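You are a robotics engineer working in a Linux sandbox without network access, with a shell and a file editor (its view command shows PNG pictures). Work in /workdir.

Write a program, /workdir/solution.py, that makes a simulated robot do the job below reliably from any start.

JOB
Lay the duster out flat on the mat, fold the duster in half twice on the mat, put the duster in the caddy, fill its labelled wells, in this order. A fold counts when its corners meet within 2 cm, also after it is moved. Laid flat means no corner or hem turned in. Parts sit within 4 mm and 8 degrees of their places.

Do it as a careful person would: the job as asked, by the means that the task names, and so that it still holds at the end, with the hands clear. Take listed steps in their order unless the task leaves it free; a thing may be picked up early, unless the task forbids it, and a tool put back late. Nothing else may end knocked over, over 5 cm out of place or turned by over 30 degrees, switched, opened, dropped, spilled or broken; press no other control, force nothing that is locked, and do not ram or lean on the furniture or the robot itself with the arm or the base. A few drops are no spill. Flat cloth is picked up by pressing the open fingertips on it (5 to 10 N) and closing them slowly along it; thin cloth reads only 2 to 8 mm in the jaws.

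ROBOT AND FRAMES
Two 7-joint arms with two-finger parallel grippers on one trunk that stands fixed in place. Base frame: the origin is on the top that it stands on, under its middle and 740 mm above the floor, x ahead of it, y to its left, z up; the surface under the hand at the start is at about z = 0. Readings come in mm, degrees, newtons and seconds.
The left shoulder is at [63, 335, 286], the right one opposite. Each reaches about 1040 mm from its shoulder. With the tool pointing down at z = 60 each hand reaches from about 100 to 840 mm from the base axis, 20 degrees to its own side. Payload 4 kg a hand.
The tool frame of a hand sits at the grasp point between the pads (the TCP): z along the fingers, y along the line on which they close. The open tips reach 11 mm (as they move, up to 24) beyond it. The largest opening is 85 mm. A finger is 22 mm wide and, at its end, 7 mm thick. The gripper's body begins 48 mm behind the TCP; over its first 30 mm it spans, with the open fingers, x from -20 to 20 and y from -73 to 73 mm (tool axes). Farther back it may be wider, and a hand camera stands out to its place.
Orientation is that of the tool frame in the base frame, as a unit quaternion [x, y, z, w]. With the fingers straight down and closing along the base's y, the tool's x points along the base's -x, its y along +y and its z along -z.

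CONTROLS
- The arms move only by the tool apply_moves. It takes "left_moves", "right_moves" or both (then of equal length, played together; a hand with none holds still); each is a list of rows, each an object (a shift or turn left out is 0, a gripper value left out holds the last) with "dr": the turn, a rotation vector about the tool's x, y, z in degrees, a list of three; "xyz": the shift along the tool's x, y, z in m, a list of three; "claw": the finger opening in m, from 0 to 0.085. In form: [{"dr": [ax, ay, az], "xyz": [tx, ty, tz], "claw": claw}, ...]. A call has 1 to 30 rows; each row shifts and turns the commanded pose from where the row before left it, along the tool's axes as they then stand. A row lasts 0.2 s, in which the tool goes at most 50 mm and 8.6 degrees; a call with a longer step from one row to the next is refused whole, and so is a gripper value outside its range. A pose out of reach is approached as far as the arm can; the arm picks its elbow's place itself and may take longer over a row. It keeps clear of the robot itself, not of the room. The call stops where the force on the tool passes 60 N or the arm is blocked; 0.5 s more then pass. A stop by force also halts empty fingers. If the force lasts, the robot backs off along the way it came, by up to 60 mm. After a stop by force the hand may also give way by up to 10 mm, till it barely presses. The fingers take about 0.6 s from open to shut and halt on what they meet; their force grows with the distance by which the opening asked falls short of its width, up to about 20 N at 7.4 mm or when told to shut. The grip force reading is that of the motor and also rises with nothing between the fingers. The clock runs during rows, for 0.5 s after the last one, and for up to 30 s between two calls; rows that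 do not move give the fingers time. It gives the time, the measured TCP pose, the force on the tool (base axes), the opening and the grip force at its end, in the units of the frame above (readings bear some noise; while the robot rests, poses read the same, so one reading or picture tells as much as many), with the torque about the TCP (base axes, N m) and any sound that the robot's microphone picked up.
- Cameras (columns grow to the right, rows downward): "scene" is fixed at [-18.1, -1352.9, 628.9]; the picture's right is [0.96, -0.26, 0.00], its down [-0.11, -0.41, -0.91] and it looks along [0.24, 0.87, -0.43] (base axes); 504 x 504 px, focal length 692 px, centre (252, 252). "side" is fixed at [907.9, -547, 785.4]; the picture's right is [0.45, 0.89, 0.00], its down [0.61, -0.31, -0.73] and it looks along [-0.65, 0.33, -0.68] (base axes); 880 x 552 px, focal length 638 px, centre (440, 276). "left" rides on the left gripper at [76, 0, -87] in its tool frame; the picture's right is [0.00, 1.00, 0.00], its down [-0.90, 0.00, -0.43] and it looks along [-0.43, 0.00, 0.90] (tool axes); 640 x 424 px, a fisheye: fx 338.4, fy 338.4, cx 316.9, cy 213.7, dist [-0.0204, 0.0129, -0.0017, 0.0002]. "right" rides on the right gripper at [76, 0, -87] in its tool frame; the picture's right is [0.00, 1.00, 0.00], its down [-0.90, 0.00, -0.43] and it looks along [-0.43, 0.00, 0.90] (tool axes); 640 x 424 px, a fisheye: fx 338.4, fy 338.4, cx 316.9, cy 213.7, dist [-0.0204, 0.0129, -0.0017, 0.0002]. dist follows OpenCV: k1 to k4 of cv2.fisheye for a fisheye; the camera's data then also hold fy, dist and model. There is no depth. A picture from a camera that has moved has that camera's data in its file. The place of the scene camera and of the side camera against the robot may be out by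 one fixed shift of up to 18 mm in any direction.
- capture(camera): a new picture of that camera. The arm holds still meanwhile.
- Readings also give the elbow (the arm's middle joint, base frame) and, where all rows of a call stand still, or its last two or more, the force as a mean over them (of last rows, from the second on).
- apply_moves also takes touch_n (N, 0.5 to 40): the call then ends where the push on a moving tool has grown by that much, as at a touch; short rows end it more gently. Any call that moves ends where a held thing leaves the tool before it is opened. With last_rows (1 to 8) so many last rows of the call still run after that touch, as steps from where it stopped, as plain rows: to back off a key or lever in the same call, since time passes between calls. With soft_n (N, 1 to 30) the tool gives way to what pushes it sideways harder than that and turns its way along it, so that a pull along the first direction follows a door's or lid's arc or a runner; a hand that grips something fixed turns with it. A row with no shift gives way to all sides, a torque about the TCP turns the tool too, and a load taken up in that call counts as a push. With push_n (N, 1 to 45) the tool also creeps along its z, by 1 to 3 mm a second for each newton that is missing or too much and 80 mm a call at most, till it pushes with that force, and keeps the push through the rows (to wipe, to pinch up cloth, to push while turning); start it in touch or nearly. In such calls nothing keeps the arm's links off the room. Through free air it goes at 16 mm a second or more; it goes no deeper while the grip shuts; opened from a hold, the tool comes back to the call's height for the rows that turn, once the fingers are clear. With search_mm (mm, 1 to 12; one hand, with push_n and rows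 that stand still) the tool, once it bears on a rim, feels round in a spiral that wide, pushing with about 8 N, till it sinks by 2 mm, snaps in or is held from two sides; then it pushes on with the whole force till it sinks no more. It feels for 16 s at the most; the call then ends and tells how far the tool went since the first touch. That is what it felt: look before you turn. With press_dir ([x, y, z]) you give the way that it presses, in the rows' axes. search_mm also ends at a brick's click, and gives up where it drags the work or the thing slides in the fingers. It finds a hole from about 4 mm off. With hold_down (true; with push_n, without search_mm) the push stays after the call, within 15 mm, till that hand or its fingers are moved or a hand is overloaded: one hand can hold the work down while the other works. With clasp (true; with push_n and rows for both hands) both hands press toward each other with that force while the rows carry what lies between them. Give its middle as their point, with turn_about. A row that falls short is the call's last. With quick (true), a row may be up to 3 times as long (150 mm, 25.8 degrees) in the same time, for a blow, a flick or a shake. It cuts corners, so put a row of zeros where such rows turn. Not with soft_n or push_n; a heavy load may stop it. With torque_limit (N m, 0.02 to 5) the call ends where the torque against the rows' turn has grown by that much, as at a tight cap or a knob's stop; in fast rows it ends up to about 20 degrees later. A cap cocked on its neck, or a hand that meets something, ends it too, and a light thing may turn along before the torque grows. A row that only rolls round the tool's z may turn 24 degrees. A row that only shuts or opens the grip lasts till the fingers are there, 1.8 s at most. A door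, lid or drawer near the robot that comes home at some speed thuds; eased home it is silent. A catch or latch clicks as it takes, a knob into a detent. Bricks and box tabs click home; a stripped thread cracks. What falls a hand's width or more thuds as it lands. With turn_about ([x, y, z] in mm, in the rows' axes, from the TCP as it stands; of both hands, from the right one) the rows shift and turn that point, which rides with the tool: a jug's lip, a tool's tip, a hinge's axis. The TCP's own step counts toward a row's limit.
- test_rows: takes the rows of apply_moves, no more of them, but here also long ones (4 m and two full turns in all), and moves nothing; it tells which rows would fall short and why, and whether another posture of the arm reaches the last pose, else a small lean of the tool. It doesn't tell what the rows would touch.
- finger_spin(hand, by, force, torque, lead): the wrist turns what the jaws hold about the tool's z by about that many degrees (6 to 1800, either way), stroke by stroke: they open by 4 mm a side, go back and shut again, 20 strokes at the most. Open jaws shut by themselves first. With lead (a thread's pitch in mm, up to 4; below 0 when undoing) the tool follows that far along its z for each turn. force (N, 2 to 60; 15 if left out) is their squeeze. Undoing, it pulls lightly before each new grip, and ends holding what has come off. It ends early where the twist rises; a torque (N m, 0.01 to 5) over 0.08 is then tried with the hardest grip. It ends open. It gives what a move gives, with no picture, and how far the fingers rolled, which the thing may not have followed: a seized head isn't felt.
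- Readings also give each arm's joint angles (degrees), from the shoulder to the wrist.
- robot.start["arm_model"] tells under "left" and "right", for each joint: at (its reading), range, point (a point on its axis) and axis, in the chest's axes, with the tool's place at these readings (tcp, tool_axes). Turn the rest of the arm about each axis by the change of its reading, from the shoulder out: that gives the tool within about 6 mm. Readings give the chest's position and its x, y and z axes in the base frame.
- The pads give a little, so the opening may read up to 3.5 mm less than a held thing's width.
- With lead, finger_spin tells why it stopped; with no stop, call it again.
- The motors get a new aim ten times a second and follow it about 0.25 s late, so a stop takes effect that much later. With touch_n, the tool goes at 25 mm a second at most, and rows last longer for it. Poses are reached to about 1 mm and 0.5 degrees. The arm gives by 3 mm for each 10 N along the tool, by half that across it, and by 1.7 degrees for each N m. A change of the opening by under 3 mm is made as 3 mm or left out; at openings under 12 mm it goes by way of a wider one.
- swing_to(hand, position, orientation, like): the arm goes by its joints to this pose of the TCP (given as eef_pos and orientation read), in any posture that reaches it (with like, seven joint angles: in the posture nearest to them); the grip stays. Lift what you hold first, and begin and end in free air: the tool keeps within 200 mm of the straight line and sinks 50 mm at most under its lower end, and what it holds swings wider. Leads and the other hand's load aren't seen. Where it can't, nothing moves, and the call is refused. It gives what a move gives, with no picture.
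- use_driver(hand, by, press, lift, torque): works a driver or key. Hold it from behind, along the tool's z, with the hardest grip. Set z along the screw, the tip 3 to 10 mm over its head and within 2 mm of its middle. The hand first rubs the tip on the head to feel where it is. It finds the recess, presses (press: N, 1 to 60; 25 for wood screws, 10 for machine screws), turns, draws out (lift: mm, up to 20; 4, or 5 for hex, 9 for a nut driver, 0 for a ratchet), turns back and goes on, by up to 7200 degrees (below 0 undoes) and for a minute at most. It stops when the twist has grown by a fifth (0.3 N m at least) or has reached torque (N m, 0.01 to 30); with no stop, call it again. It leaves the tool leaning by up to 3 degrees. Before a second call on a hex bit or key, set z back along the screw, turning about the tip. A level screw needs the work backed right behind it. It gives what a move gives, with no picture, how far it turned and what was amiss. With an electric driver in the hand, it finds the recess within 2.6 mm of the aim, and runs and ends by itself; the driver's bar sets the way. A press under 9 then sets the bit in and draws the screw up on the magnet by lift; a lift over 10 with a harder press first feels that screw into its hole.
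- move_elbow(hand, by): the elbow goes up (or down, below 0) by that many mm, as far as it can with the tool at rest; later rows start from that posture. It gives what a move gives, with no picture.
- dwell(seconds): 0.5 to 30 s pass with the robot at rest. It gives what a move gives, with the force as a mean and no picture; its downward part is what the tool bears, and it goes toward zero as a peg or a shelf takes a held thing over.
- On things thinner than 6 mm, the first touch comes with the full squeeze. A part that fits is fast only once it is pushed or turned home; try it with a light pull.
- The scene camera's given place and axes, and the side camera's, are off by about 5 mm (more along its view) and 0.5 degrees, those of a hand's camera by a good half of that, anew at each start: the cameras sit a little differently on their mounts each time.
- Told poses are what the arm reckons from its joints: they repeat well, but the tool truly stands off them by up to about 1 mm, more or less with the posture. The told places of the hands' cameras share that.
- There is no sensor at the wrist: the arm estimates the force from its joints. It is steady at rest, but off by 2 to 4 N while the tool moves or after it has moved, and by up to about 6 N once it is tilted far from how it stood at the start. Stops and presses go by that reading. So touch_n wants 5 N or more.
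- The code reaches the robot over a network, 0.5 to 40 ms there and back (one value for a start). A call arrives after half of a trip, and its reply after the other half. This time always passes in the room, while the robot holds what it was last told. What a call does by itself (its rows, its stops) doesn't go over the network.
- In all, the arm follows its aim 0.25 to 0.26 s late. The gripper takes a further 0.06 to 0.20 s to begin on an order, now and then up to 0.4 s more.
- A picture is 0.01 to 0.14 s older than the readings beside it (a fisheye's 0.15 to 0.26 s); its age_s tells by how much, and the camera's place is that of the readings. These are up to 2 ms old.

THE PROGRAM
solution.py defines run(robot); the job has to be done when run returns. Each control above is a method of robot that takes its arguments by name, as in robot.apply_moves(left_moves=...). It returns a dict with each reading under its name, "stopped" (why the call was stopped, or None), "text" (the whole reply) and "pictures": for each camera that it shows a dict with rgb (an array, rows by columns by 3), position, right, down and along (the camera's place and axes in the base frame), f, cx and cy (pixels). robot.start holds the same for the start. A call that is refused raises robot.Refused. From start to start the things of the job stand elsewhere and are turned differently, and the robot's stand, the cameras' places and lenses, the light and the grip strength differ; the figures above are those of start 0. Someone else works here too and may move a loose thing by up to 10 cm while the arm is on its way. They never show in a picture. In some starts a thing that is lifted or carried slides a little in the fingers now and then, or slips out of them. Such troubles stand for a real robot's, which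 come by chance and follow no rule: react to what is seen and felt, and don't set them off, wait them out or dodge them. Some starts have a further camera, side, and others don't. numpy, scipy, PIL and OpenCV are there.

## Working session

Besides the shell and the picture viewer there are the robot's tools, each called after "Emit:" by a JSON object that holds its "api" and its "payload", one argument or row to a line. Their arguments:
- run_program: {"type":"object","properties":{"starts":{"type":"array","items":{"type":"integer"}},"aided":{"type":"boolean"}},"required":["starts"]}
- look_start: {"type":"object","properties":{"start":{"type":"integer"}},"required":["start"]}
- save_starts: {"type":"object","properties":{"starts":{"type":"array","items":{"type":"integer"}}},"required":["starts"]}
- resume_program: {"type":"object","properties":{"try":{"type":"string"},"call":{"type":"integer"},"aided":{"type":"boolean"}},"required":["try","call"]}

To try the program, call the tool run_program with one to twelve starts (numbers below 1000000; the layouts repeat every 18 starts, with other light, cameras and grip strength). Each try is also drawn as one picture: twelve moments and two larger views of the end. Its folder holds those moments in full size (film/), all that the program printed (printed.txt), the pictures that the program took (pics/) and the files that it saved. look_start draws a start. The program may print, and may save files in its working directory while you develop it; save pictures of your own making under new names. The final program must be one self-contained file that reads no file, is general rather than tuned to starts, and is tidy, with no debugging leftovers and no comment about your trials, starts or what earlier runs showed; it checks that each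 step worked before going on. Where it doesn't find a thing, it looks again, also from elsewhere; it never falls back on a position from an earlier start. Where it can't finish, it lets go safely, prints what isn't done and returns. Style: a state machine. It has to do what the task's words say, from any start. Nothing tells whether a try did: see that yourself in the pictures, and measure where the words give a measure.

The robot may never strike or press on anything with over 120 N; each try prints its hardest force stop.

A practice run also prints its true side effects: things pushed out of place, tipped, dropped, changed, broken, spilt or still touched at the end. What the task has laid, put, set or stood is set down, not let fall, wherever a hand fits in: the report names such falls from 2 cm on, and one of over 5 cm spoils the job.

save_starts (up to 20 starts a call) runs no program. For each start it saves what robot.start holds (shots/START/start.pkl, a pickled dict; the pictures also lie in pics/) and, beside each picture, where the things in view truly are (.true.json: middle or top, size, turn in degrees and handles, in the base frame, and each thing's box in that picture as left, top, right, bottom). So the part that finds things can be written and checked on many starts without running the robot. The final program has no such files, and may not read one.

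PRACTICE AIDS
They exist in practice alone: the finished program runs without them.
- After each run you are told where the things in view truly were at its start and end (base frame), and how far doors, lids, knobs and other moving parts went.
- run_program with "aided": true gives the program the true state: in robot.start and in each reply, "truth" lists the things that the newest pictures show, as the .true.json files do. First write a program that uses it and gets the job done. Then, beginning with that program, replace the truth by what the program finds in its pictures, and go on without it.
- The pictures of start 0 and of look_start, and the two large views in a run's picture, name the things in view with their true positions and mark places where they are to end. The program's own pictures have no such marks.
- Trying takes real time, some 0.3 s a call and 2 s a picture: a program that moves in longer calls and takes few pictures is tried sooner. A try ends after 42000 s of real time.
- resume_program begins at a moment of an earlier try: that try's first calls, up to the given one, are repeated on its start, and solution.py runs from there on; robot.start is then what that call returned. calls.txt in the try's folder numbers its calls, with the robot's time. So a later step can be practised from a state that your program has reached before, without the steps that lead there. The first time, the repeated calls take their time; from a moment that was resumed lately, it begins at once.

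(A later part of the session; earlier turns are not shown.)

```bash
cd /workdir && cat src/p2_view.py
```

```text
# ---------------------------------------------------------------- pictures

class View:
    """A picture of a hand camera, placed in the work frame.

    mount is how the camera truly sits: a shift (mm) and a turn (degrees) in its own axes.
    white is the colour of the lit table, by which the colours are divided.
    """

    def __init__(self, picture, frame, mount=np.zeros(6), white=np.ones(3)):
        self.picture = picture
        told = Rotation.from_matrix(np.array([picture["right"], picture["down"], picture["along"]]).T)
        self.place = frame.from_base(picture["position"] + told.apply(mount[:3]))
        self.axes = (frame.turn.inv() * told * Rotation.from_rotvec(mount[3:], degrees=True)).as_matrix()
        self.focal = np.array([picture["f"], picture.get("fy", picture["f"])])
        self.centre = np.array([picture["cx"], picture["cy"]])
        self.white = np.asarray(white, np.float32)

    def rgb(self):
        return cv2.GaussianBlur(np.asarray(self.picture["rgb"], np.float32), (0, 0), 0.7) / self.white

    def _radius(self, angle):
        """How far from the centre, in focal lengths, a ray at this angle to the axis lands."""
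        if self.picture.get("model") != "fisheye":
            return np.tan(np.minimum(angle, 1.4))
        return angle * np.polyval([*self.picture["dist"][::-1], 1.0], angle ** 2)

    def pixels(self, points):
        local = (np.asarray(points, float) - self.place) @ self.axes
        off = np.hypot(local[..., 0], local[..., 1]) + 1e-9
        scale = self._radius(np.arctan2(off, local[..., 2])) / off
        return self.centre + self.focal * local[..., :2] * scale[..., None]

    def rays(self, pixels):
        flat = (np.asarray(pixels, float) - self.centre) / self.focal
        off = np.linalg.norm(flat, axis=-1, keepdims=True) + 1e-12
        table = np.linspace(0, 1.4, 1400)
        angle = np.interp(off, self._radius(table), table)
        return np.concatenate([flat / off * np.sin(angle), np.cos(angle)], -1) @ self.axes.T

    def hits(self, pixels, z):
        """Where the rays through pixels meet the level z."""
        rays = self.rays(pixels)
        return self.place + rays * ((z - self.place[2]) / np.minimum(rays[..., 2:], -1e-3))

    def sample(self, layer, points, outside):
        """What a layer of the picture holds where the points of a grid are seen."""
        pixels = self.pixels(points).astype(np.float32)
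        return cv2.remap(layer, pixels, None, cv2.INTER_LINEAR, borderValue=(outside,) * 3)

    def colours(self, points):
        return self.sample(self.rgb, points, math.nan)

    def paints(self):
        """For each paint of the items, where the picture shows it."""
        red, green, blue = np.moveaxis(self.rgb, -1, 0)
        masks = {"red": (red > 1.7 * green) & (red > 1.5 * blue) & (red > 0.22),
                 "blue": (blue > 1.5 * green) & (blue > 1.9 * red) & (blue > 0.22),
                 "green": (green > 1.3 * red + 0.02) & (green > 1.2 * blue),
                 "wood": (red > 1.12 * green) & (red < 1.65 * green) & (blue > 0.55 * green)
                 & (blue < 0.92 * green) & (red > 0.27),
                 "dark": (self.rgb.max(-1) < 0.37) & (green < 1.3 * red + 0.02)}
        return {paint: cv2.GaussianBlur(mask.astype(np.float32), (0, 0), 1.0) for paint, mask in masks.items()}

    def edges(self):
        """How clear an edge, from 0 to 1, runs across the picture at each pixel, and up and down it.

        A change of hue counts for more than one of brightness, which may be a shadow's.
        """
        tones = np.log(self.rgb + 0.1)
        tones = 1.8 * (tones - 0.67 * tones.mean(-1, keepdims=True))
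        slopes = (ndimage.gaussian_filter(tones, (1, 1, 0), order=order) for order in ((1, 0, 0), (0, 1, 0)))
        return [np.tanh(np.linalg.norm(slope, axis=-1) / 0.16) for slope in slopes]

    def aim(self, z=0.0):
        return self.hits(self.centre, z)


class Plan:
    """A square of a view redrawn as seen from straight above: rows along u, columns along v."""

    def __init__(self, view, middle, reach, z, pitch=1.0):
        self.pitch, self.z = pitch, z
        self.corner = np.array(middle[:2], float) - reach
        cells = np.arange(int(2 * reach / pitch))
        self.points = self.place(np.stack(np.meshgrid(cells, cells, indexing="ij"), -1))
        self.rgb = view.colours(self.points)
        self.seen = ~np.isnan(self.rgb[..., 0])
        self.rgb[~self.seen] = 0

    def place(self, cells):
        level = self.corner + np.asarray(cells, float) * self.pitch
        return np.concatenate([level, np.full((*level.shape[:-1], 1), self.z)], -1)

    def outlines(self, mask):
        """The outlines of the patches of a mask as (area, points), the largest first."""
        found = cv2.findContours(mask.astype(np.uint8), cv2.RETR_EXTERNAL, cv2.CHAIN_APPROX_NONE)[0]
        return sorted(((cv2.contourArea(c) * self.pitch ** 2, self.place(c[:, 0, ::-1])) for c in found),
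                      key=lambda patch: -patch[0])


def tidy(mask, size=3):
    disc = cv2.getStructuringElement(cv2.MORPH_ELLIPSE, (size, size))
    return cv2.morphologyEx(mask.astype(np.uint8), cv2.MORPH_OPEN, disc) > 0


def is_mat(rgb):
    red, green, blue = np.moveaxis(rgb, -1, 0)
    return (green > 1.35 * red + 0.02) & (blue < 1.45 * green) & (green < 0.7)


def is_cloth(rgb):
    red, green, blue = np.moveaxis(rgb, -1, 0)
    return (blue < 0.8 * green - 0.02) & (red > 1.02 * green) & (red > 0.13)


def fit_line(points, tolerance=2.0):
    """The level line that most of the points lie on: a point of it, its direction, their share."""
    points = np.asarray(points, float)[:, :2]
    picks = points[np.linspace(0, len(points) - 1, min(len(points), 24)).astype(int)]
    best = np.ones(len(points), bool)
    count = 0
    for a, b in itertools.combinations(picks, 2):
        if span(a, b) > 8:
            near = np.abs((points - a) @ along(heading_of(b - a) + 90)[:2]) < tolerance
            if near.sum() > count:
                best, count = near, near.sum()
    middle = points[best].mean(0)
    return at(middle, 0), at(np.linalg.svd(points[best] - middle, full_matrices=False)[2][0], 0), best.mean()


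def crossing(one, other):
    (a, da, _), (b, db, _) = one, other
    return a + da * np.cross(b - a, db)[2] / np.cross(da, db)[2]


def fit_sides(outline, depth):
    """Lines along the four sides of a four-sided outline, those facing about -v, +u, +v and -u."""
    angle = wrap(cv2.minAreaRect(outline[:, :2].astype(np.float32))[2], 90)
    normals = np.array([along(angle + turn) for turn in (-90, 0, 90, 180)])
    heights = outline @ normals.T
    depths = heights.max(0) - heights
    return [fit_line(outline[(depths.argmin(1) == side) & (depths[:, side] < depth)]) for side in range(4)]


def corners_of(sides):
    """The corners at (-u, -v), (+u, -v), (+u, +v) and (-u, +v)."""
    return np.array([crossing(sides[i - 1], sides[i]) for i in range(4)])


def find_mat(view):
    """The middle of the mat and the heading of an edge, or None."""
    plan = Plan(view, view.aim(), 600, MAT_TOP, 2.0)
    patches = [points for area, points in plan.outlines(tidy(is_mat(plan.rgb), 7)) if area > 20000]
    if not patches:
        return None
    sides = fit_sides(np.vstack(patches), 10)
    corners = corners_of(sides)
    edges = np.roll(corners, -1, 0) - corners
    lengths = np.linalg.norm(edges, axis=1)
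    if lengths.min() < CLOTH or np.ptp(lengths) > 0.06 * lengths.max():
        return None
    first = heading_of(edges[0])
    return corners.mean(0), first + np.mean([wrap(heading_of(edge) - first, 90) for edge in edges])


# ---------------------------------------------------------------- the caddy

class Caddy:
    """Where the caddy stands: the middle of its tray and the heading of its row of wells."""

    TRAY = 112.0                 # half the tray's inner width
    FLOOR, TOP = 4.0, 26.0
    ROW = 159.0                  # the wells' row lies this far to the left of the tray's middle
    WELLS = {"oil": (-85.8, 38.0), "polish": (-21.8, 55.0), "grease": (39.2, 32.0), "brush": (90.4, 29.0)}

    def __init__(self, middle, heading):
        self.middle, self.heading = at(middle, 0), heading

    def place(self, ahead, left, z=0.0):
        return self.middle + along(self.heading) * ahead + along(self.heading + 90) * left + UP * z

    def local(self, points):
        return (points - self.middle) @ np.array([along(self.heading), along(self.heading + 90), UP]).T

    def well(self, name):
        return self.place(self.WELLS[name][0], self.ROW, self.TOP)

    def distance(self, points):
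        """The level distance of points from the caddy's outline, below 0 inside it."""
        over = np.abs(self.local(points)[..., :2] - [0, 39]) - [116, 155]
        return np.linalg.norm(np.maximum(over, 0), axis=-1) + np.minimum(over.max(-1), 0)

    @classmethod
    def through(cls, wells):
        """The caddy that has its wells, two at least, at the given places."""
        offsets = [cls.WELLS[name][0] for name in wells]
        row, start = np.polyfit(offsets, np.array(list(wells.values())), 1)
        heading = heading_of(row)
        start += (row - along(heading)) * np.mean(offsets)
        return cls(start - along(heading + 90) * cls.ROW, heading)


def trace_disc(view, middle, diameter):
    """The middle of a level disc near a point that is darker than its surroundings, or None."""
    spokes = np.array([along(angle) for angle in np.arange(0, 360, 6.0)])
    terms = np.c_[spokes[:, :2], np.ones(len(spokes))]
    pixel = max(0.5, np.linalg.norm(view.place - middle) / view.focal[0])
    for width in (min(7.0, 0.3 * diameter), 2 + 1.5 * pixel):
        radii = diameter / 2 + np.arange(-width, width + 0.1, 0.2)
        grey = view.colours(middle + spokes[:, None] * radii[:, None]).min(-1)
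        good = ~np.isnan(grey).any(1) & (grey[:, 0] < 0.65 * grey[:, -1])
        rise = ndimage.gaussian_filter1d(np.nan_to_num(grey), 3, axis=1, order=1, mode="nearest")
        peak = np.maximum(rise - 0.6 * rise.max(1, keepdims=True), 0) + 1e-12
        edge = peak @ radii / peak.sum(1)
        for tolerance in (3.0, 2 * pixel, 1.4 * pixel, pixel):
            if good.mean() < 0.55:
                return None
            fit = np.linalg.lstsq(terms[good], edge[good], rcond=None)[0]
            good &= np.abs(terms @ fit - edge) < tolerance + span(fit, (0, 0)) ** 2 / diameter
        middle = middle + at(fit, 0)
    return middle if abs(2 * fit[2] - diameter) < 3 + 2 * pixel else None


def trace_wells(view, caddy):
    traced = {name: trace_disc(view, caddy.well(name), size) for name, (_, size) in Caddy.WELLS.items()}
    return {name: middle for name, middle in traced.items() if middle is not None}


def find_wells(view, least=3):
    """The middles of the open wells by name; empty where fewer than least are seen."""
    plan = Plan(view, view.aim(Caddy.TOP), 450, Caddy.TOP)
    grey = plan.rgb.mean(-1)
    around = cv2.morphologyEx(grey, cv2.MORPH_CLOSE, np.ones((65, 65), np.uint8))
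    holes = []
    for share in (0.55, 0.4, 0.25):
        for area, points in plan.outlines(tidy(plan.seen & (grey < share * around), 9)):
            middle, radius = cv2.minEnclosingCircle(points[:, :2].astype(np.float32))
            if 11 < radius < 32 and area > 0.75 * math.pi * radius ** 2:
                if all(span(middle, other) > 8 for other, _ in holes):
                    holes.append((at(middle, Caddy.TOP), 2 * radius))
    best = {}
    for pair in itertools.permutations(holes, 2):
        for names in itertools.combinations(Caddy.WELLS, 2):
            offsets, sizes = zip(*(Caddy.WELLS[name] for name in names))
            if (abs(span(pair[0][0], pair[1][0]) - (offsets[1] - offsets[0])) < 5
                    and all(abs(hole[1] - size) < 6 for hole, size in zip(pair, sizes))):
                traced = trace_wells(view, Caddy.through({n: hole[0] for n, hole in zip(names, pair)}))
                if len(traced) > len(best):
                    best = traced
    return best if len(best) >= least else {}


def calibrate(pictures, frame):
    """How the camera sits on its mount, from the wells seen from several sides, and the misfit in mm."""
    sightings = []
    for picture in pictures:
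        view = View(picture, frame)
        wells = find_wells(view)
        if wells:
            sightings.append((picture, list(wells), view.pixels(list(wells.values()))))
            caddy = Caddy.through(wells)
    if len(sightings) < 3:
        return np.zeros(6), math.inf

    def misses(unknown):
        moved = Caddy(caddy.middle[:2] + unknown[6:8], caddy.heading + unknown[8])
        found = [View(picture, frame, unknown[:6]).hits(pixels, Caddy.TOP) - [moved.well(n) for n in names]
                 for picture, names, pixels in sightings]
        return np.r_[np.vstack(found)[:, :2].ravel(), unknown[:6] * [0.15, 0.15, 0.1, 1, 1, 1]]

    best = optimize.least_squares(misses, np.zeros(9))
    return best.x[:6], math.sqrt(np.mean(best.fun[:-6] ** 2))


def table_colour(views, caddy):
    """The colour of the lit table behind the wells."""
    grid = np.array([[caddy.place(ahead, left) for ahead in range(-110, 111, 5)] for left in range(215, 300, 5)])
    colours = np.vstack([view.colours(grid).reshape(-1, 3) for view in views])
    colours = colours[~np.isnan(colours[:, 0])]
    light = colours.sum(1)
    low, high = np.percentile(light, [70, 90])
    return np.median(colours[(light >= low) & (light <= high)], 0)
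```

```bash
cd /workdir && python res.py 143 144 | cut -c1-600; cat sp.py; python sp.py 34 | cut -c1-220
```

```text
143_start0 wells 4 mat A[-9, 78] [[13,6,0],[140,68,4],[3,10,-3]] 156/156 end [[12,3,-2],[119,38,1],[5,7,-6]] 125/125
143_start9 wells 0 <fold_once#97 the first fold is not even> lay_anew#122 <lay_anew#122 the duster does not lie open> lay_anew#148 lay_anew#153 lay_anew#159 lay_anew#164 lay_anew#169 lay_anew#174 <lay_anew#174 the left hand has no cloth> lay_anew#191 lay_anew#196 lay_anew#201 lay_anew#206 lay_anew#212 lay_anew#237 lay_anew#243 <lay_anew#243 a move fell short of its pose> lay_anew#259 end [[352,34,-2],[352,-208,23],[65,-231,-1]] 409/410
143_start14 wells 4 <park#12 row 12 (right hand): the held thing left the> mat A[-11, 58] [[7,-3,0],[9,-1,2],[9,6,-4]] 11/12 end [[6,1,1],[17,3,4],[10,2,-3]] 17/17
143_start19 wells 2 mat A[-12, 50] [[4,-6,1],[5,-2,3],[8,7,-1]] 14/14 <fill#146 row 12 (right hand): the held thing left the> <fill#179 the polish is not in the hand> <park#199 a move fell short of its pose> <park#299 row 12 (right hand): the arm was blocked; th> <recover#300 row 2 (right hand): the arm was blocked; the> <recover#306 row 2 (right hand): the arm was blocked (han> end [[2,-6,1],[10,-3,4],[8,6,-1]] 14/14
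143_start21 wells 4 mat A[-13, 54] [[7,-4,4],[17,2,6],[10,10,-1]] 17/18 end [[5,4,3],[17,11,6],[6,9,-2]] 20/21
143_start22 wells 4 <park#11 row 6 (right hand): the held thing left the > mat A[-6, 59] [[5,-3,1],[14,2,4],[5,8,-4]] 15/16 end [[5,10,1],[19,9,5],[6,4,-2]] 21/22
143_start23 wells 4 <park#25 row 3 (right hand): the held thing left the > <park#51 row 4 (right hand): the held thing left the > <park#69 row 6 (right hand): the held thing left the > <recover#77 the oil was not found> <park#133 row 13 (right hand): the held thing left the> mat A[-12, 54] [[16,-7,3],[17,-4,5],[4,15,0]] 24/24 end [[13,-1,3],[25,1,6],[6,11,-1]] 25/25
143_start28 wells 4 mat A[-12, 59] [[11,-9,3],[14,-9,6],[11,6,-2]] 16/18 <fill#187 the brush is not where it was> end [[9,-5,1],[17,-4,4],[10,2,-3]] 17/18
143_start29 wells 0 mat A[-11, 53] [[14,-11,1],[24,-9,4],[5,8,-2]] 25/26 <put_in#126 the duster does not lie folded in the tray> lay_anew#152 <lay_anew#152 the duster's corners cannot be reached> lay_anew#166 lay_anew#179 lay_anew#192 lay_anew#205 end [[15,-3,2],[34,3,4],[6,7,-3]] 33/34
143_start33 wells 4 mat A[-3, 49] [[7,-6,2],[7,1,4],[7,10,-1]] 16/17 end [[5,-2,0],[11,4,3],[7,5,-2]] 11/12
143_start34 wells 0 <spread#65 row 4 (left hand): the held thing left the t> <fold_twice#123 the second fold is not even> lay_anew#163 <lay_anew#163 row 8 (left hand): the held thing left the t> lay_anew#187 lay_anew#194 lay_anew#200 <lay_anew#200 the duster does not lie open> lay_anew#225 lay_anew#231 lay_anew#259 lay_anew#265 lay_anew#270 lay_anew#275 lay_anew#280 lay_anew#285 lay_anew#290 lay_anew#295 lay_anew#300 lay_anew#305 lay_anew#310 lay_anew#315 lay_anew#320 lay_anew#325 lay_anew#330 lay_anew#335 lay_anew#340 lay_anew#345 lay_anew#350 lay_anew#355 lay_anew#360 lay_anew#365 lay_anew#3
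143_start35 wells 0 <fold_twice#103 a move fell short of its pose> <fold_twice#123 the second fold is not even> lay_anew#158 <lay_anew#158 row 8 (left hand): the arm was blocked (uppe> <recover#164 row 2 (left hand): the arm was blocked (uppe> <recover#166 row 3 (left hand): the arm was blocked (uppe> end [[-1,-172,65],[83,-177,149],[89,-149,42]] 195/246
144_start0 wells 0 mat A[-10, 62] [[5,0,1],[7,0,3],[7,4,-2]] 8/8 end [[5,4,1],[12,7,4],[9,0,-2]] 13/14
144_start9 wells 0 mat A[-8, 62] [[0,5,2],[5,2,4],[9,9,-1]] 13/13 end [[2,11,1],[12,11,4],[10,6,-2]] 16/17
144_start29 wells 0 <park#24 row 18 (right hand): the held thing left the> mat A[-3, 54] [[-1,3,1],[-1,12,3],[7,8,-2]] 12/12 end [[-3,4,1],[3,11,4],[6,8,-2]] 11/12
144_start34 wells 0 <park#11 the polish is not in the hand> <park#28 row 8 (right hand): the held thing left the > <park#59 row 23 (right hand): the held thing left the> mat A[-13, 59] [[9,1,0],[11,-2,1],[10,5,-3]] 12/12 end [[7,7,1],[19,7,5],[12,5,-2]] 20/21
144_start35 wells 0 <spread#64 row 4 (left hand): the held thing left the t> <spread#82 the right hand has no cloth> <spread#115 the duster does not lie open> lay_anew#145 end [[-49,353,-13],[-356,231,-12],[-345,-27,-11]] 482/482
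144_start36 wells 0 mat A[-22, 81] [[14,7,2],[6,9,6],[31,-19,0]] 38/39 <put_in#124 the duster does not lie folded in the tray> lay_anew#150 end [[18,9,2],[11,12,7],[32,-23,0]] 41/42
144_start38 wells 0 <park#25 row 5 (right hand): the held thing left the > <park#69 the brush cannot be reached> end [[-1,202,-7],[-162,207,-7],[-203,-18,-7]] 298/298
144_start42 wells 0 <park#12 row 14 (right hand): the held thing left the> mat A[-11, 59] [[7,-3,2],[6,1,5],[8,6,-1]] 10/10 end [[2,5,2],[11,9,6],[7,4,-1]] 14/15
144_start43 wells 0 mat A[-13, 64] [[2,0,2],[7,3,4],[11,6,-2]] 12/13 end [[4,9,2],[14,10,5],[10,4,-2]] 17/18
144_start44 wells 0 mat A[-9, 62] [[8,-5,3],[10,-3,5],[8,5,-1]] 11/12 end [[8,-1,2],[17,1,5],[8,3,-2]] 17/18
import sys,re,glob,numpy as np
f=lambda a:str(np.round(a).astype(int).tolist()).replace(' ','')
for d in sorted(sum((glob.glob(f'runs/{a}_*') if '_' not in a else ['runs/'+a] for a in sys.argv[1:]),[])):
    on=False; L=[];R=[]; c=None; pre=None; T=''; cad=None
    for l in open(d+'/log.txt'):
        if l.startswith('== spread'): on=True
        elif l.startswith('==') and on: break
        m=re.search(r'own (\[\[.*\]\]) D',l)
        if m: c=np.array(eval(m[1]))
        m=re.match(r'#(\d+) t=\S+ ap ([lr]) \[([^\]]*)\] F=\[([^\]]*)\] gap=(\S+)',l)
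        if on and m:
            if m[2]=='l' and 35<float(m[5])<41 and pre is None: pre=f(np.array(m[3].split(),float))+' D'+f(c[3])
            if float(m[5])<15: (L if m[2]=='l' else R).append(m[5]+('/%.0f'%np.linalg.norm(np.array(m[4].split(),float)) if m[2]=='l' else ''))
        if on and l.startswith('!!'): T=l[11:70]
    print(d[5:],pre,'L',' '.join(L),'R',' '.join(R[:1]+R[-1:]),T.replace('a move was stopped: stopped in ','').strip())
```

```bash
cd /workdir && cp -r src keep/src_144 && cat ed.py && python sp.py 141 143 144 | cut -c1-200; python f1.py 143 144 | cut -c1-250
```

```text
def sub(p,*prs):
    p='/workdir/src/'+p; s=open(p).read()
    for a,b in prs:
        assert s.count(a)==1,(p,a,s.count(a)); s=s.replace(a,b)
    open(p,'w').write(s)
def between(p,a,b,new):
    p='/workdir/src/'+p; s=open(p).read(); i=s.index(a); j=s.index(b,i+1)
    open(p,'w').write(s[:i]+new+s[j:])
141_start0 [377,6,35] D[360,28,5] L 8.0/7 2.5/2 2.5/2 2.5/2 2.5/2 R 2.5 2.5 
141_start1 [368,-10,34] D[356,14,5] L 2.3/8 2.3/2 2.3/1 2.3/1 2.3/2 R 3.0 2.7 
141_start10 [395,114,34] D[385,141,5] L 6.8/7 2.3/0 2.3/1 2.3/1 2.3/1 R 2.1 2.1 
141_start11 [388,52,35] D[373,76,5] L 2.6/7 2.6/2 2.6/1 2.6/2 2.6/1 R 2.6 2.6 
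141_start15 [398,-32,32] D[388,-6,5] L 2.1/7 2.4/1 2.4/2 2.4/2 2.4/1 R 2.1 2.1 
141_start16 [388,60,31] D[374,78,5] L 6.0/8 2.1/2 2.1/2 2.1/1 2.1/3 R 2.3 2.3 
141_start17 [408,17,34] D[402,42,5] L 6.4/7 1.9/2 1.9/3 1.9/1 1.9/3 R 2.4 2.4 
141_start2 [387,-50,31] D[373,-28,5] L 8.0/7 0.0/2 R 2.4 2.4 row 4 (left hand): the held
141_start5 [389,68,32] D[378,93,5] L 2.4/8 2.4/2 2.4/1 2.4/0 2.4/2 R 1.9 1.9 
141_start6 [384,-37,34] D[366,-18,5] L 2.3/7 2.3/1 2.3/2 2.3/2 2.3/1 R 2.3 2.3 
141_start7 [408,26,34] D[395,46,5] L 7.2/7 0.0/2 R 2.4 2.4 row 4 (left hand): the held
141_start9 [398,-12,35] D[387,13,5] L 2.4/7 2.4/1 2.4/2 2.4/2 2.4/3 R 2.0 2.0 
143_start0 [375,6,33] D[360,28,5] L 7.5/6 2.5/2 2.5/4 2.5/2 2.5/3 R 2.8 2.8 
143_start14 [414,-5,36] D[399,18,5] L 2.0/7 2.0/2 2.0/2 2.0/4 2.0/2 R 2.8 2.8 
143_start19 [367,-9,33] D[357,19,5] L 2.4/7 2.4/2 2.4/1 2.4/1 2.4/2 R 2.4 1.9 
143_start21 [420,-19,30] D[397,-5,5] L 2.8/8 2.8/3 2.8/1 2.8/1 2.8/3 R 2.0 2.0 
143_start22 [411,-15,32] D[403,10,5] L 2.0/7 2.0/2 2.0/2 2.0/1 2.0/2 R 2.0 2.0 
143_start23 [396,71,34] D[385,99,5] L 4.8/7 2.2/1 2.2/0 2.2/1 2.2/1 R 3.0 2.2 
143_start28 [393,112,33] D[385,141,5] L 2.4/7 2.4/2 2.4/2 2.4/1 2.4/3 R 2.0 2.0 
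143_start29 [388,58,32] D[373,76,5] L 5.9/7 2.3/2 2.3/1 2.3/2 2.3/1 R 2.9 2.3 
143_start33 [401,-29,34] D[388,-5,5] L 2.3/8 2.3/3 2.3/4 2.3/4 2.3/4 R 8.3 8.1 
143_start34 [389,59,33] D[373,79,5] L 6.5/7 0.0/1 R 2.3 2.3 row 4 (left hand): the held
143_start35 [407,15,34] D[402,42,5] L 4.8/7 2.4/3 2.4/2 2.4/2 2.4/2 R 2.0 2.0 
143_start9 [398,-9,33] D[386,14,5] L 3.2/7 2.8/2 2.8/2 2.8/2 2.8/2 R 2.0 2.0 
144_start0 [373,5,31] D[360,28,5] L 2.5/7 2.5/2 2.5/3 2.5/3 2.5/3 R 2.5 2.5 
144_start29 [389,55,33] D[373,76,5] L 2.3/7 2.3/1 2.3/3 2.3/2 2.3/1 R 2.9 2.9 
144_start34 [389,59,31] D[373,79,5] L 6.5/7 2.3/1 2.3/2 2.3/0 2.3/0 R 3.0 2.3 
144_start35 [406,17,32] D[404,52,5] L 7.1/7 0.0/1 R 3.1 3.1 row 4 (left hand): the held
144_start36 [375,4,35] D[359,27,5] L 4.8/7 2.3/4 2.3/2 2.3/2 2.3/2 R 3.6 2.7 
144_start38 None L  R  
144_start42 [382,-37,33] D[366,-13,5] L 2.4/7 2.4/2 2.4/1 2.4/1 2.4/1 R 6.9 2.4 
144_start43 [408,23,34] D[395,47,5] L 2.4/7 2.4/3 2.4/2 2.4/2 2.4/1 R 2.0 2.0 
144_start44 [367,-35,32] D[355,-10,5] L 2.3/7 2.3/2 2.3/2 2.3/1 2.3/2 R 2.3 2.3 
144_start9 [399,-8,34] D[387,13,5] L 2.0/7 2.0/1 2.0/2 2.0/0 2.0/1 R 2.8 2.0 
143_start0 flat[[-98,-135,5],[260,-130,1],[260,226,1],[-97,221,4]] seen[[1,2],[-1,2],[0,0],[3,1]] 
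     ['2.5', '2.5', '2.5', '2.5'] top207 A-D[-10,-8,-3] B-C[-5,-10,1] u103 | top26 A-D[-8,-7,3] B-C[-7,-7,1] u81 | top17 A-D[-8,-7,3] B-C[-6,-7,1] u81
143_start14 flat[[-100,-130,3],[257,-129,1],[256,225,1],[-100,224,6]] seen[[3,0],[-1,-1],[0,-4],[4,-2]] 
     ['2.4', '2.0', '2.4', '2.0'] top209 A-D[-10,-8,0] B-C[-8,-19,-3] u104 | top28 A-D[-8,-5,2] B-C[-8,-13,1] u82 | top18 A-D[-8,-5,2] B-C[-8,-13,1] u82
143_start19 flat[[-99,-129,3],[260,-129,1],[262,226,1],[-98,226,5]] seen[[3,0],[-3,0],[-1,-4],[4,-3]] 
     ['2.4', '1.9', '2.4', '1.9'] top207 A-D[-11,-18,-3] B-C[-6,-14,-1] u103 | top26 A-D[-8,-7,3] B-C[-6,-9,1] u82 | top17 A-D[-8,-7,3] B-C[-6,-9,1] u82
143_start21 flat[[-101,-135,3],[257,-132,1],[262,225,1],[-98,222,3]] seen[[3,2],[-2,3],[-2,0],[3,-1]] 
     ['2.4', '2.0', '2.0', '2.0'] top208 A-D[-12,-10,-2] B-C[-7,-11,-3] u106 | top27 A-D[-10,-8,1] B-C[-8,-11,1] u84 | top18 A-D[-10,-9,1] B-C[-8,-11,1] u84
143_start22 flat[[-95,-132,3],[260,-132,1],[262,223,1],[-91,223,7]] seen[[2,0],[-2,1],[-1,-2],[1,-1]] 
     ['2.0', '2.0', '2.0', '2.0'] top206 A-D[-9,-7,-3] B-C[-7,-8,0] u104 | top25 A-D[-6,-7,1] B-C[-5,-7,1] u83 | top18 A-D[-5,-8,1] B-C[-5,-7,1] u84
143_start23 flat[[-99,-132,3],[257,-129,1],[256,225,1],[-103,224,4]] seen[[3,1],[-2,1],[0,-3],[6,-1]] 
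     ['3.0', '2.2', '2.2', '2.2'] top208 A-D[-12,-9,-1] B-C[-7,-5,-3] u104 | top27 A-D[-4,-14,0] B-C[-5,-9,1] u79 | top31 A-D[-5,-15,0] B-C[-5,-9,1] u79
143_start28 flat[[-98,-134,3],[260,-132,3],[266,225,1],[-93,221,5]] seen[[2,1],[-2,1],[-2,-2],[2,-1]] 
     ['2.8', '2.0', '2.8', '2.0'] top208 A-D[-13,-10,-1] B-C[-10,-9,0] u107 | top26 A-D[-9,-8,3] B-C[-9,-7,5] u84 | top17 A-D[-9,-8,3] B-C[-9,-7,5] u84
143_start29 flat[[-95,-132,5],[260,-130,1],[262,226,1],[-96,222,3]] seen[[1,0],[-1,1],[0,-2],[3,-3]] 
     ['2.3', '2.3', '2.3', '2.3'] top208 A-D[-8,-5,-4] B-C[-6,-12,1] u106 | top26 A-D[-6,-6,4] B-C[-7,-6,1] u84 | top18 A-D[-7,-7,4] B-C[-7,-6,1] u84
143_start33 flat[[-97,-132,6],[262,-126,1],[260,228,1],[-98,222,5]] seen[[3,0],[-1,0],[0,-4],[5,-1]] 
     ['2.3', '2.1', '2.3', '2.1'] top208 A-D[-10,-9,-2] B-C[-6,-6,-2] u103 | top27 A-D[-7,-10,5] B-C[-7,-10,1] u84 | top17 A-D[-7,-10,5] B-C[-7,-10,1] u84
143_start34 flat[[-101,-125,8],[256,-127,1],[260,228,1],[-98,227,3]] seen[[2,2],[1,3],[2,1],[3,0]] 
     ['2.7', '2.3', '2.7', '1.9'] top205 A-D[-9,-4,-4] B-C[-10,-17,-1] u103 | top26 A-D[-10,-7,6] B-C[-7,-10,0] u82 | top18 A-D[-9,-8,7] B-C[-7,-10,0] u82
143_start35 flat[[-93,-133,3],[260,-132,1],[264,221,1],[-96,223,4]] seen[[1,1],[-1,2],[-2,-1],[2,-1]] 
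     ['2.4', '2.4', '2.4', '2.4'] top205 A-D[-12,-9,-1] B-C[-5,-12,-1] u103 | top26 A-D[-8,-9,2] B-C[-7,-7,1] u80 | top18 A-D[-9,-8,2] B-C[-7,-7,1] u80
143_start9 flat[[-100,-132,3],[260,-132,1],[262,224,1],[-98,223,5]] seen[[3,2],[-1,4],[-1,1],[3,0]] 
     ['2.4', '1.6', '2.4', '1.6'] top205 A-D[-19,-7,1] B-C[-11,-23,-1] u100 | top30 A-D[-15,-12,1] B-C[-9,-17,1] u86 | top34 A-D[-15,-12,1] B-C[-10,-15,0] u87
144_start0 flat[[-97,-132,3],[260,-129,1],[258,226,1],[-100,222,3]] seen[[3,3],[-1,1],[0,0],[5,0]] 
     ['2.5', '2.5', '2.5', '2.5'] top210 A-D[-11,-5,3] B-C[-9,-11,-1] u101 | top29 A-D[-7,-5,1] B-C[-9,-8,1] u80 | top19 A-D[-7,-5,1] B-C[-9,-8,1] u80
144_start29 flat[[-103,-129,3],[255,-130,1],[260,227,1],[-98,226,3]] seen[[-1,1],[-5,3],[-6,-2],[-1,-2]] 
     ['4.0', '2.0', '2.3', '2.0'] top206 A-D[-12,-8,0] B-C[-9,-11,-1] u108 | top25 A-D[-8,-9,1] B-C[-7,-7,1] u85 | top17 A-D[-8,-9,1] B-C[-7,-7,1] u85
144_start34 flat[[-98,-132,3],[259,-129,1],[261,228,1],[-98,224,5]] seen[[3,1],[-1,2],[-1,-1],[3,0]] 
     ['2.3', '1.5', '2.3', '2.3'] top207 A-D[-9,-38,6] B-C[-11,-13,-2] u107 | top27 A-D[-12,-4,2] B-C[-10,-6,1] u83 | top20 A-D[-12,-3,2] B-C[-10,-6,1] u84
144_start35  
     [] 
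144_start36 flat[[-100,-129,3],[257,-129,2],[259,226,1],[-98,220,14]] seen[[6,0],[1,0],[0,-2],[2,2]] 
     ['2.7', '2.1', '1.7', '2.1'] top206 A-D[-30,-6,30] B-C[-26,-13,-6] u104 | top26 A-D[-26,27,0] B-C[-27,-10,6] u81 | top17 A-D[-27,26,0] B-C[-27,-10,6] u81
144_start38  
     [] 
144_start42 flat[[-99,-136,3],[260,-134,1],[260,222,1],[-98,219,3]] seen[[3,2],[-1,3],[-2,0],[3,0]] 
     ['2.4', '2.0', '2.4', '2.0'] top207 A-D[-10,-6,2] B-C[-9,-14,-1] u102 | top27 A-D[-8,-7,2] B-C[-8,-8,2] u81 | top17 A-D[-8,-7,2] B-C[-8,-8,2] u81
144_start43 flat[[-100,-136,3],[259,-132,1],[260,226,1],[-99,221,5]] seen[[3,1],[0,1],[1,-3],[6,-1]] 
     ['2.0', '2.0', '2.0', '2.0'] top206 A-D[-11,-6,0] B-C[-9,-11,0] u102 | top26 A-D[-10,-7,1] B-C[-9,-10,1] u80 | top18 A-D[-9,-7,1] B-C[-9,-10,1] u80
144_start44 flat[[-98,-134,3],[260,-132,1],[264,224,1],[-96,223,4]] seen[[3,-1],[-2,1],[-3,-2],[2,-2]] 
     ['2.3', '2.1', '2.3', '2.1'] top206 A-D[-11,-5,-2] B-C[-8,-12,0] u104 | top26 A-D[-7,-7,3] B-C[-8,-9,1] u83 | top17 A-D[-7,-7,3] B-C[-8,-9,1] u83
144_start9 flat[[-98,-136,3],[260,-132,1],[255,226,2],[-102,215,5]] seen[[2,0],[-1,1],[-2,-1],[3,-1]] 
     ['2.0', '2.0', '2.0', '2.0'] top209 A-D[-15,-12,-2] B-C[-5,-12,-1] u106 | top26 A-D[-10,-10,0] B-C[-5,-9,2] u82 | top18 A-D[-9,-11,0] B-C[-5,-9,2] u82
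```

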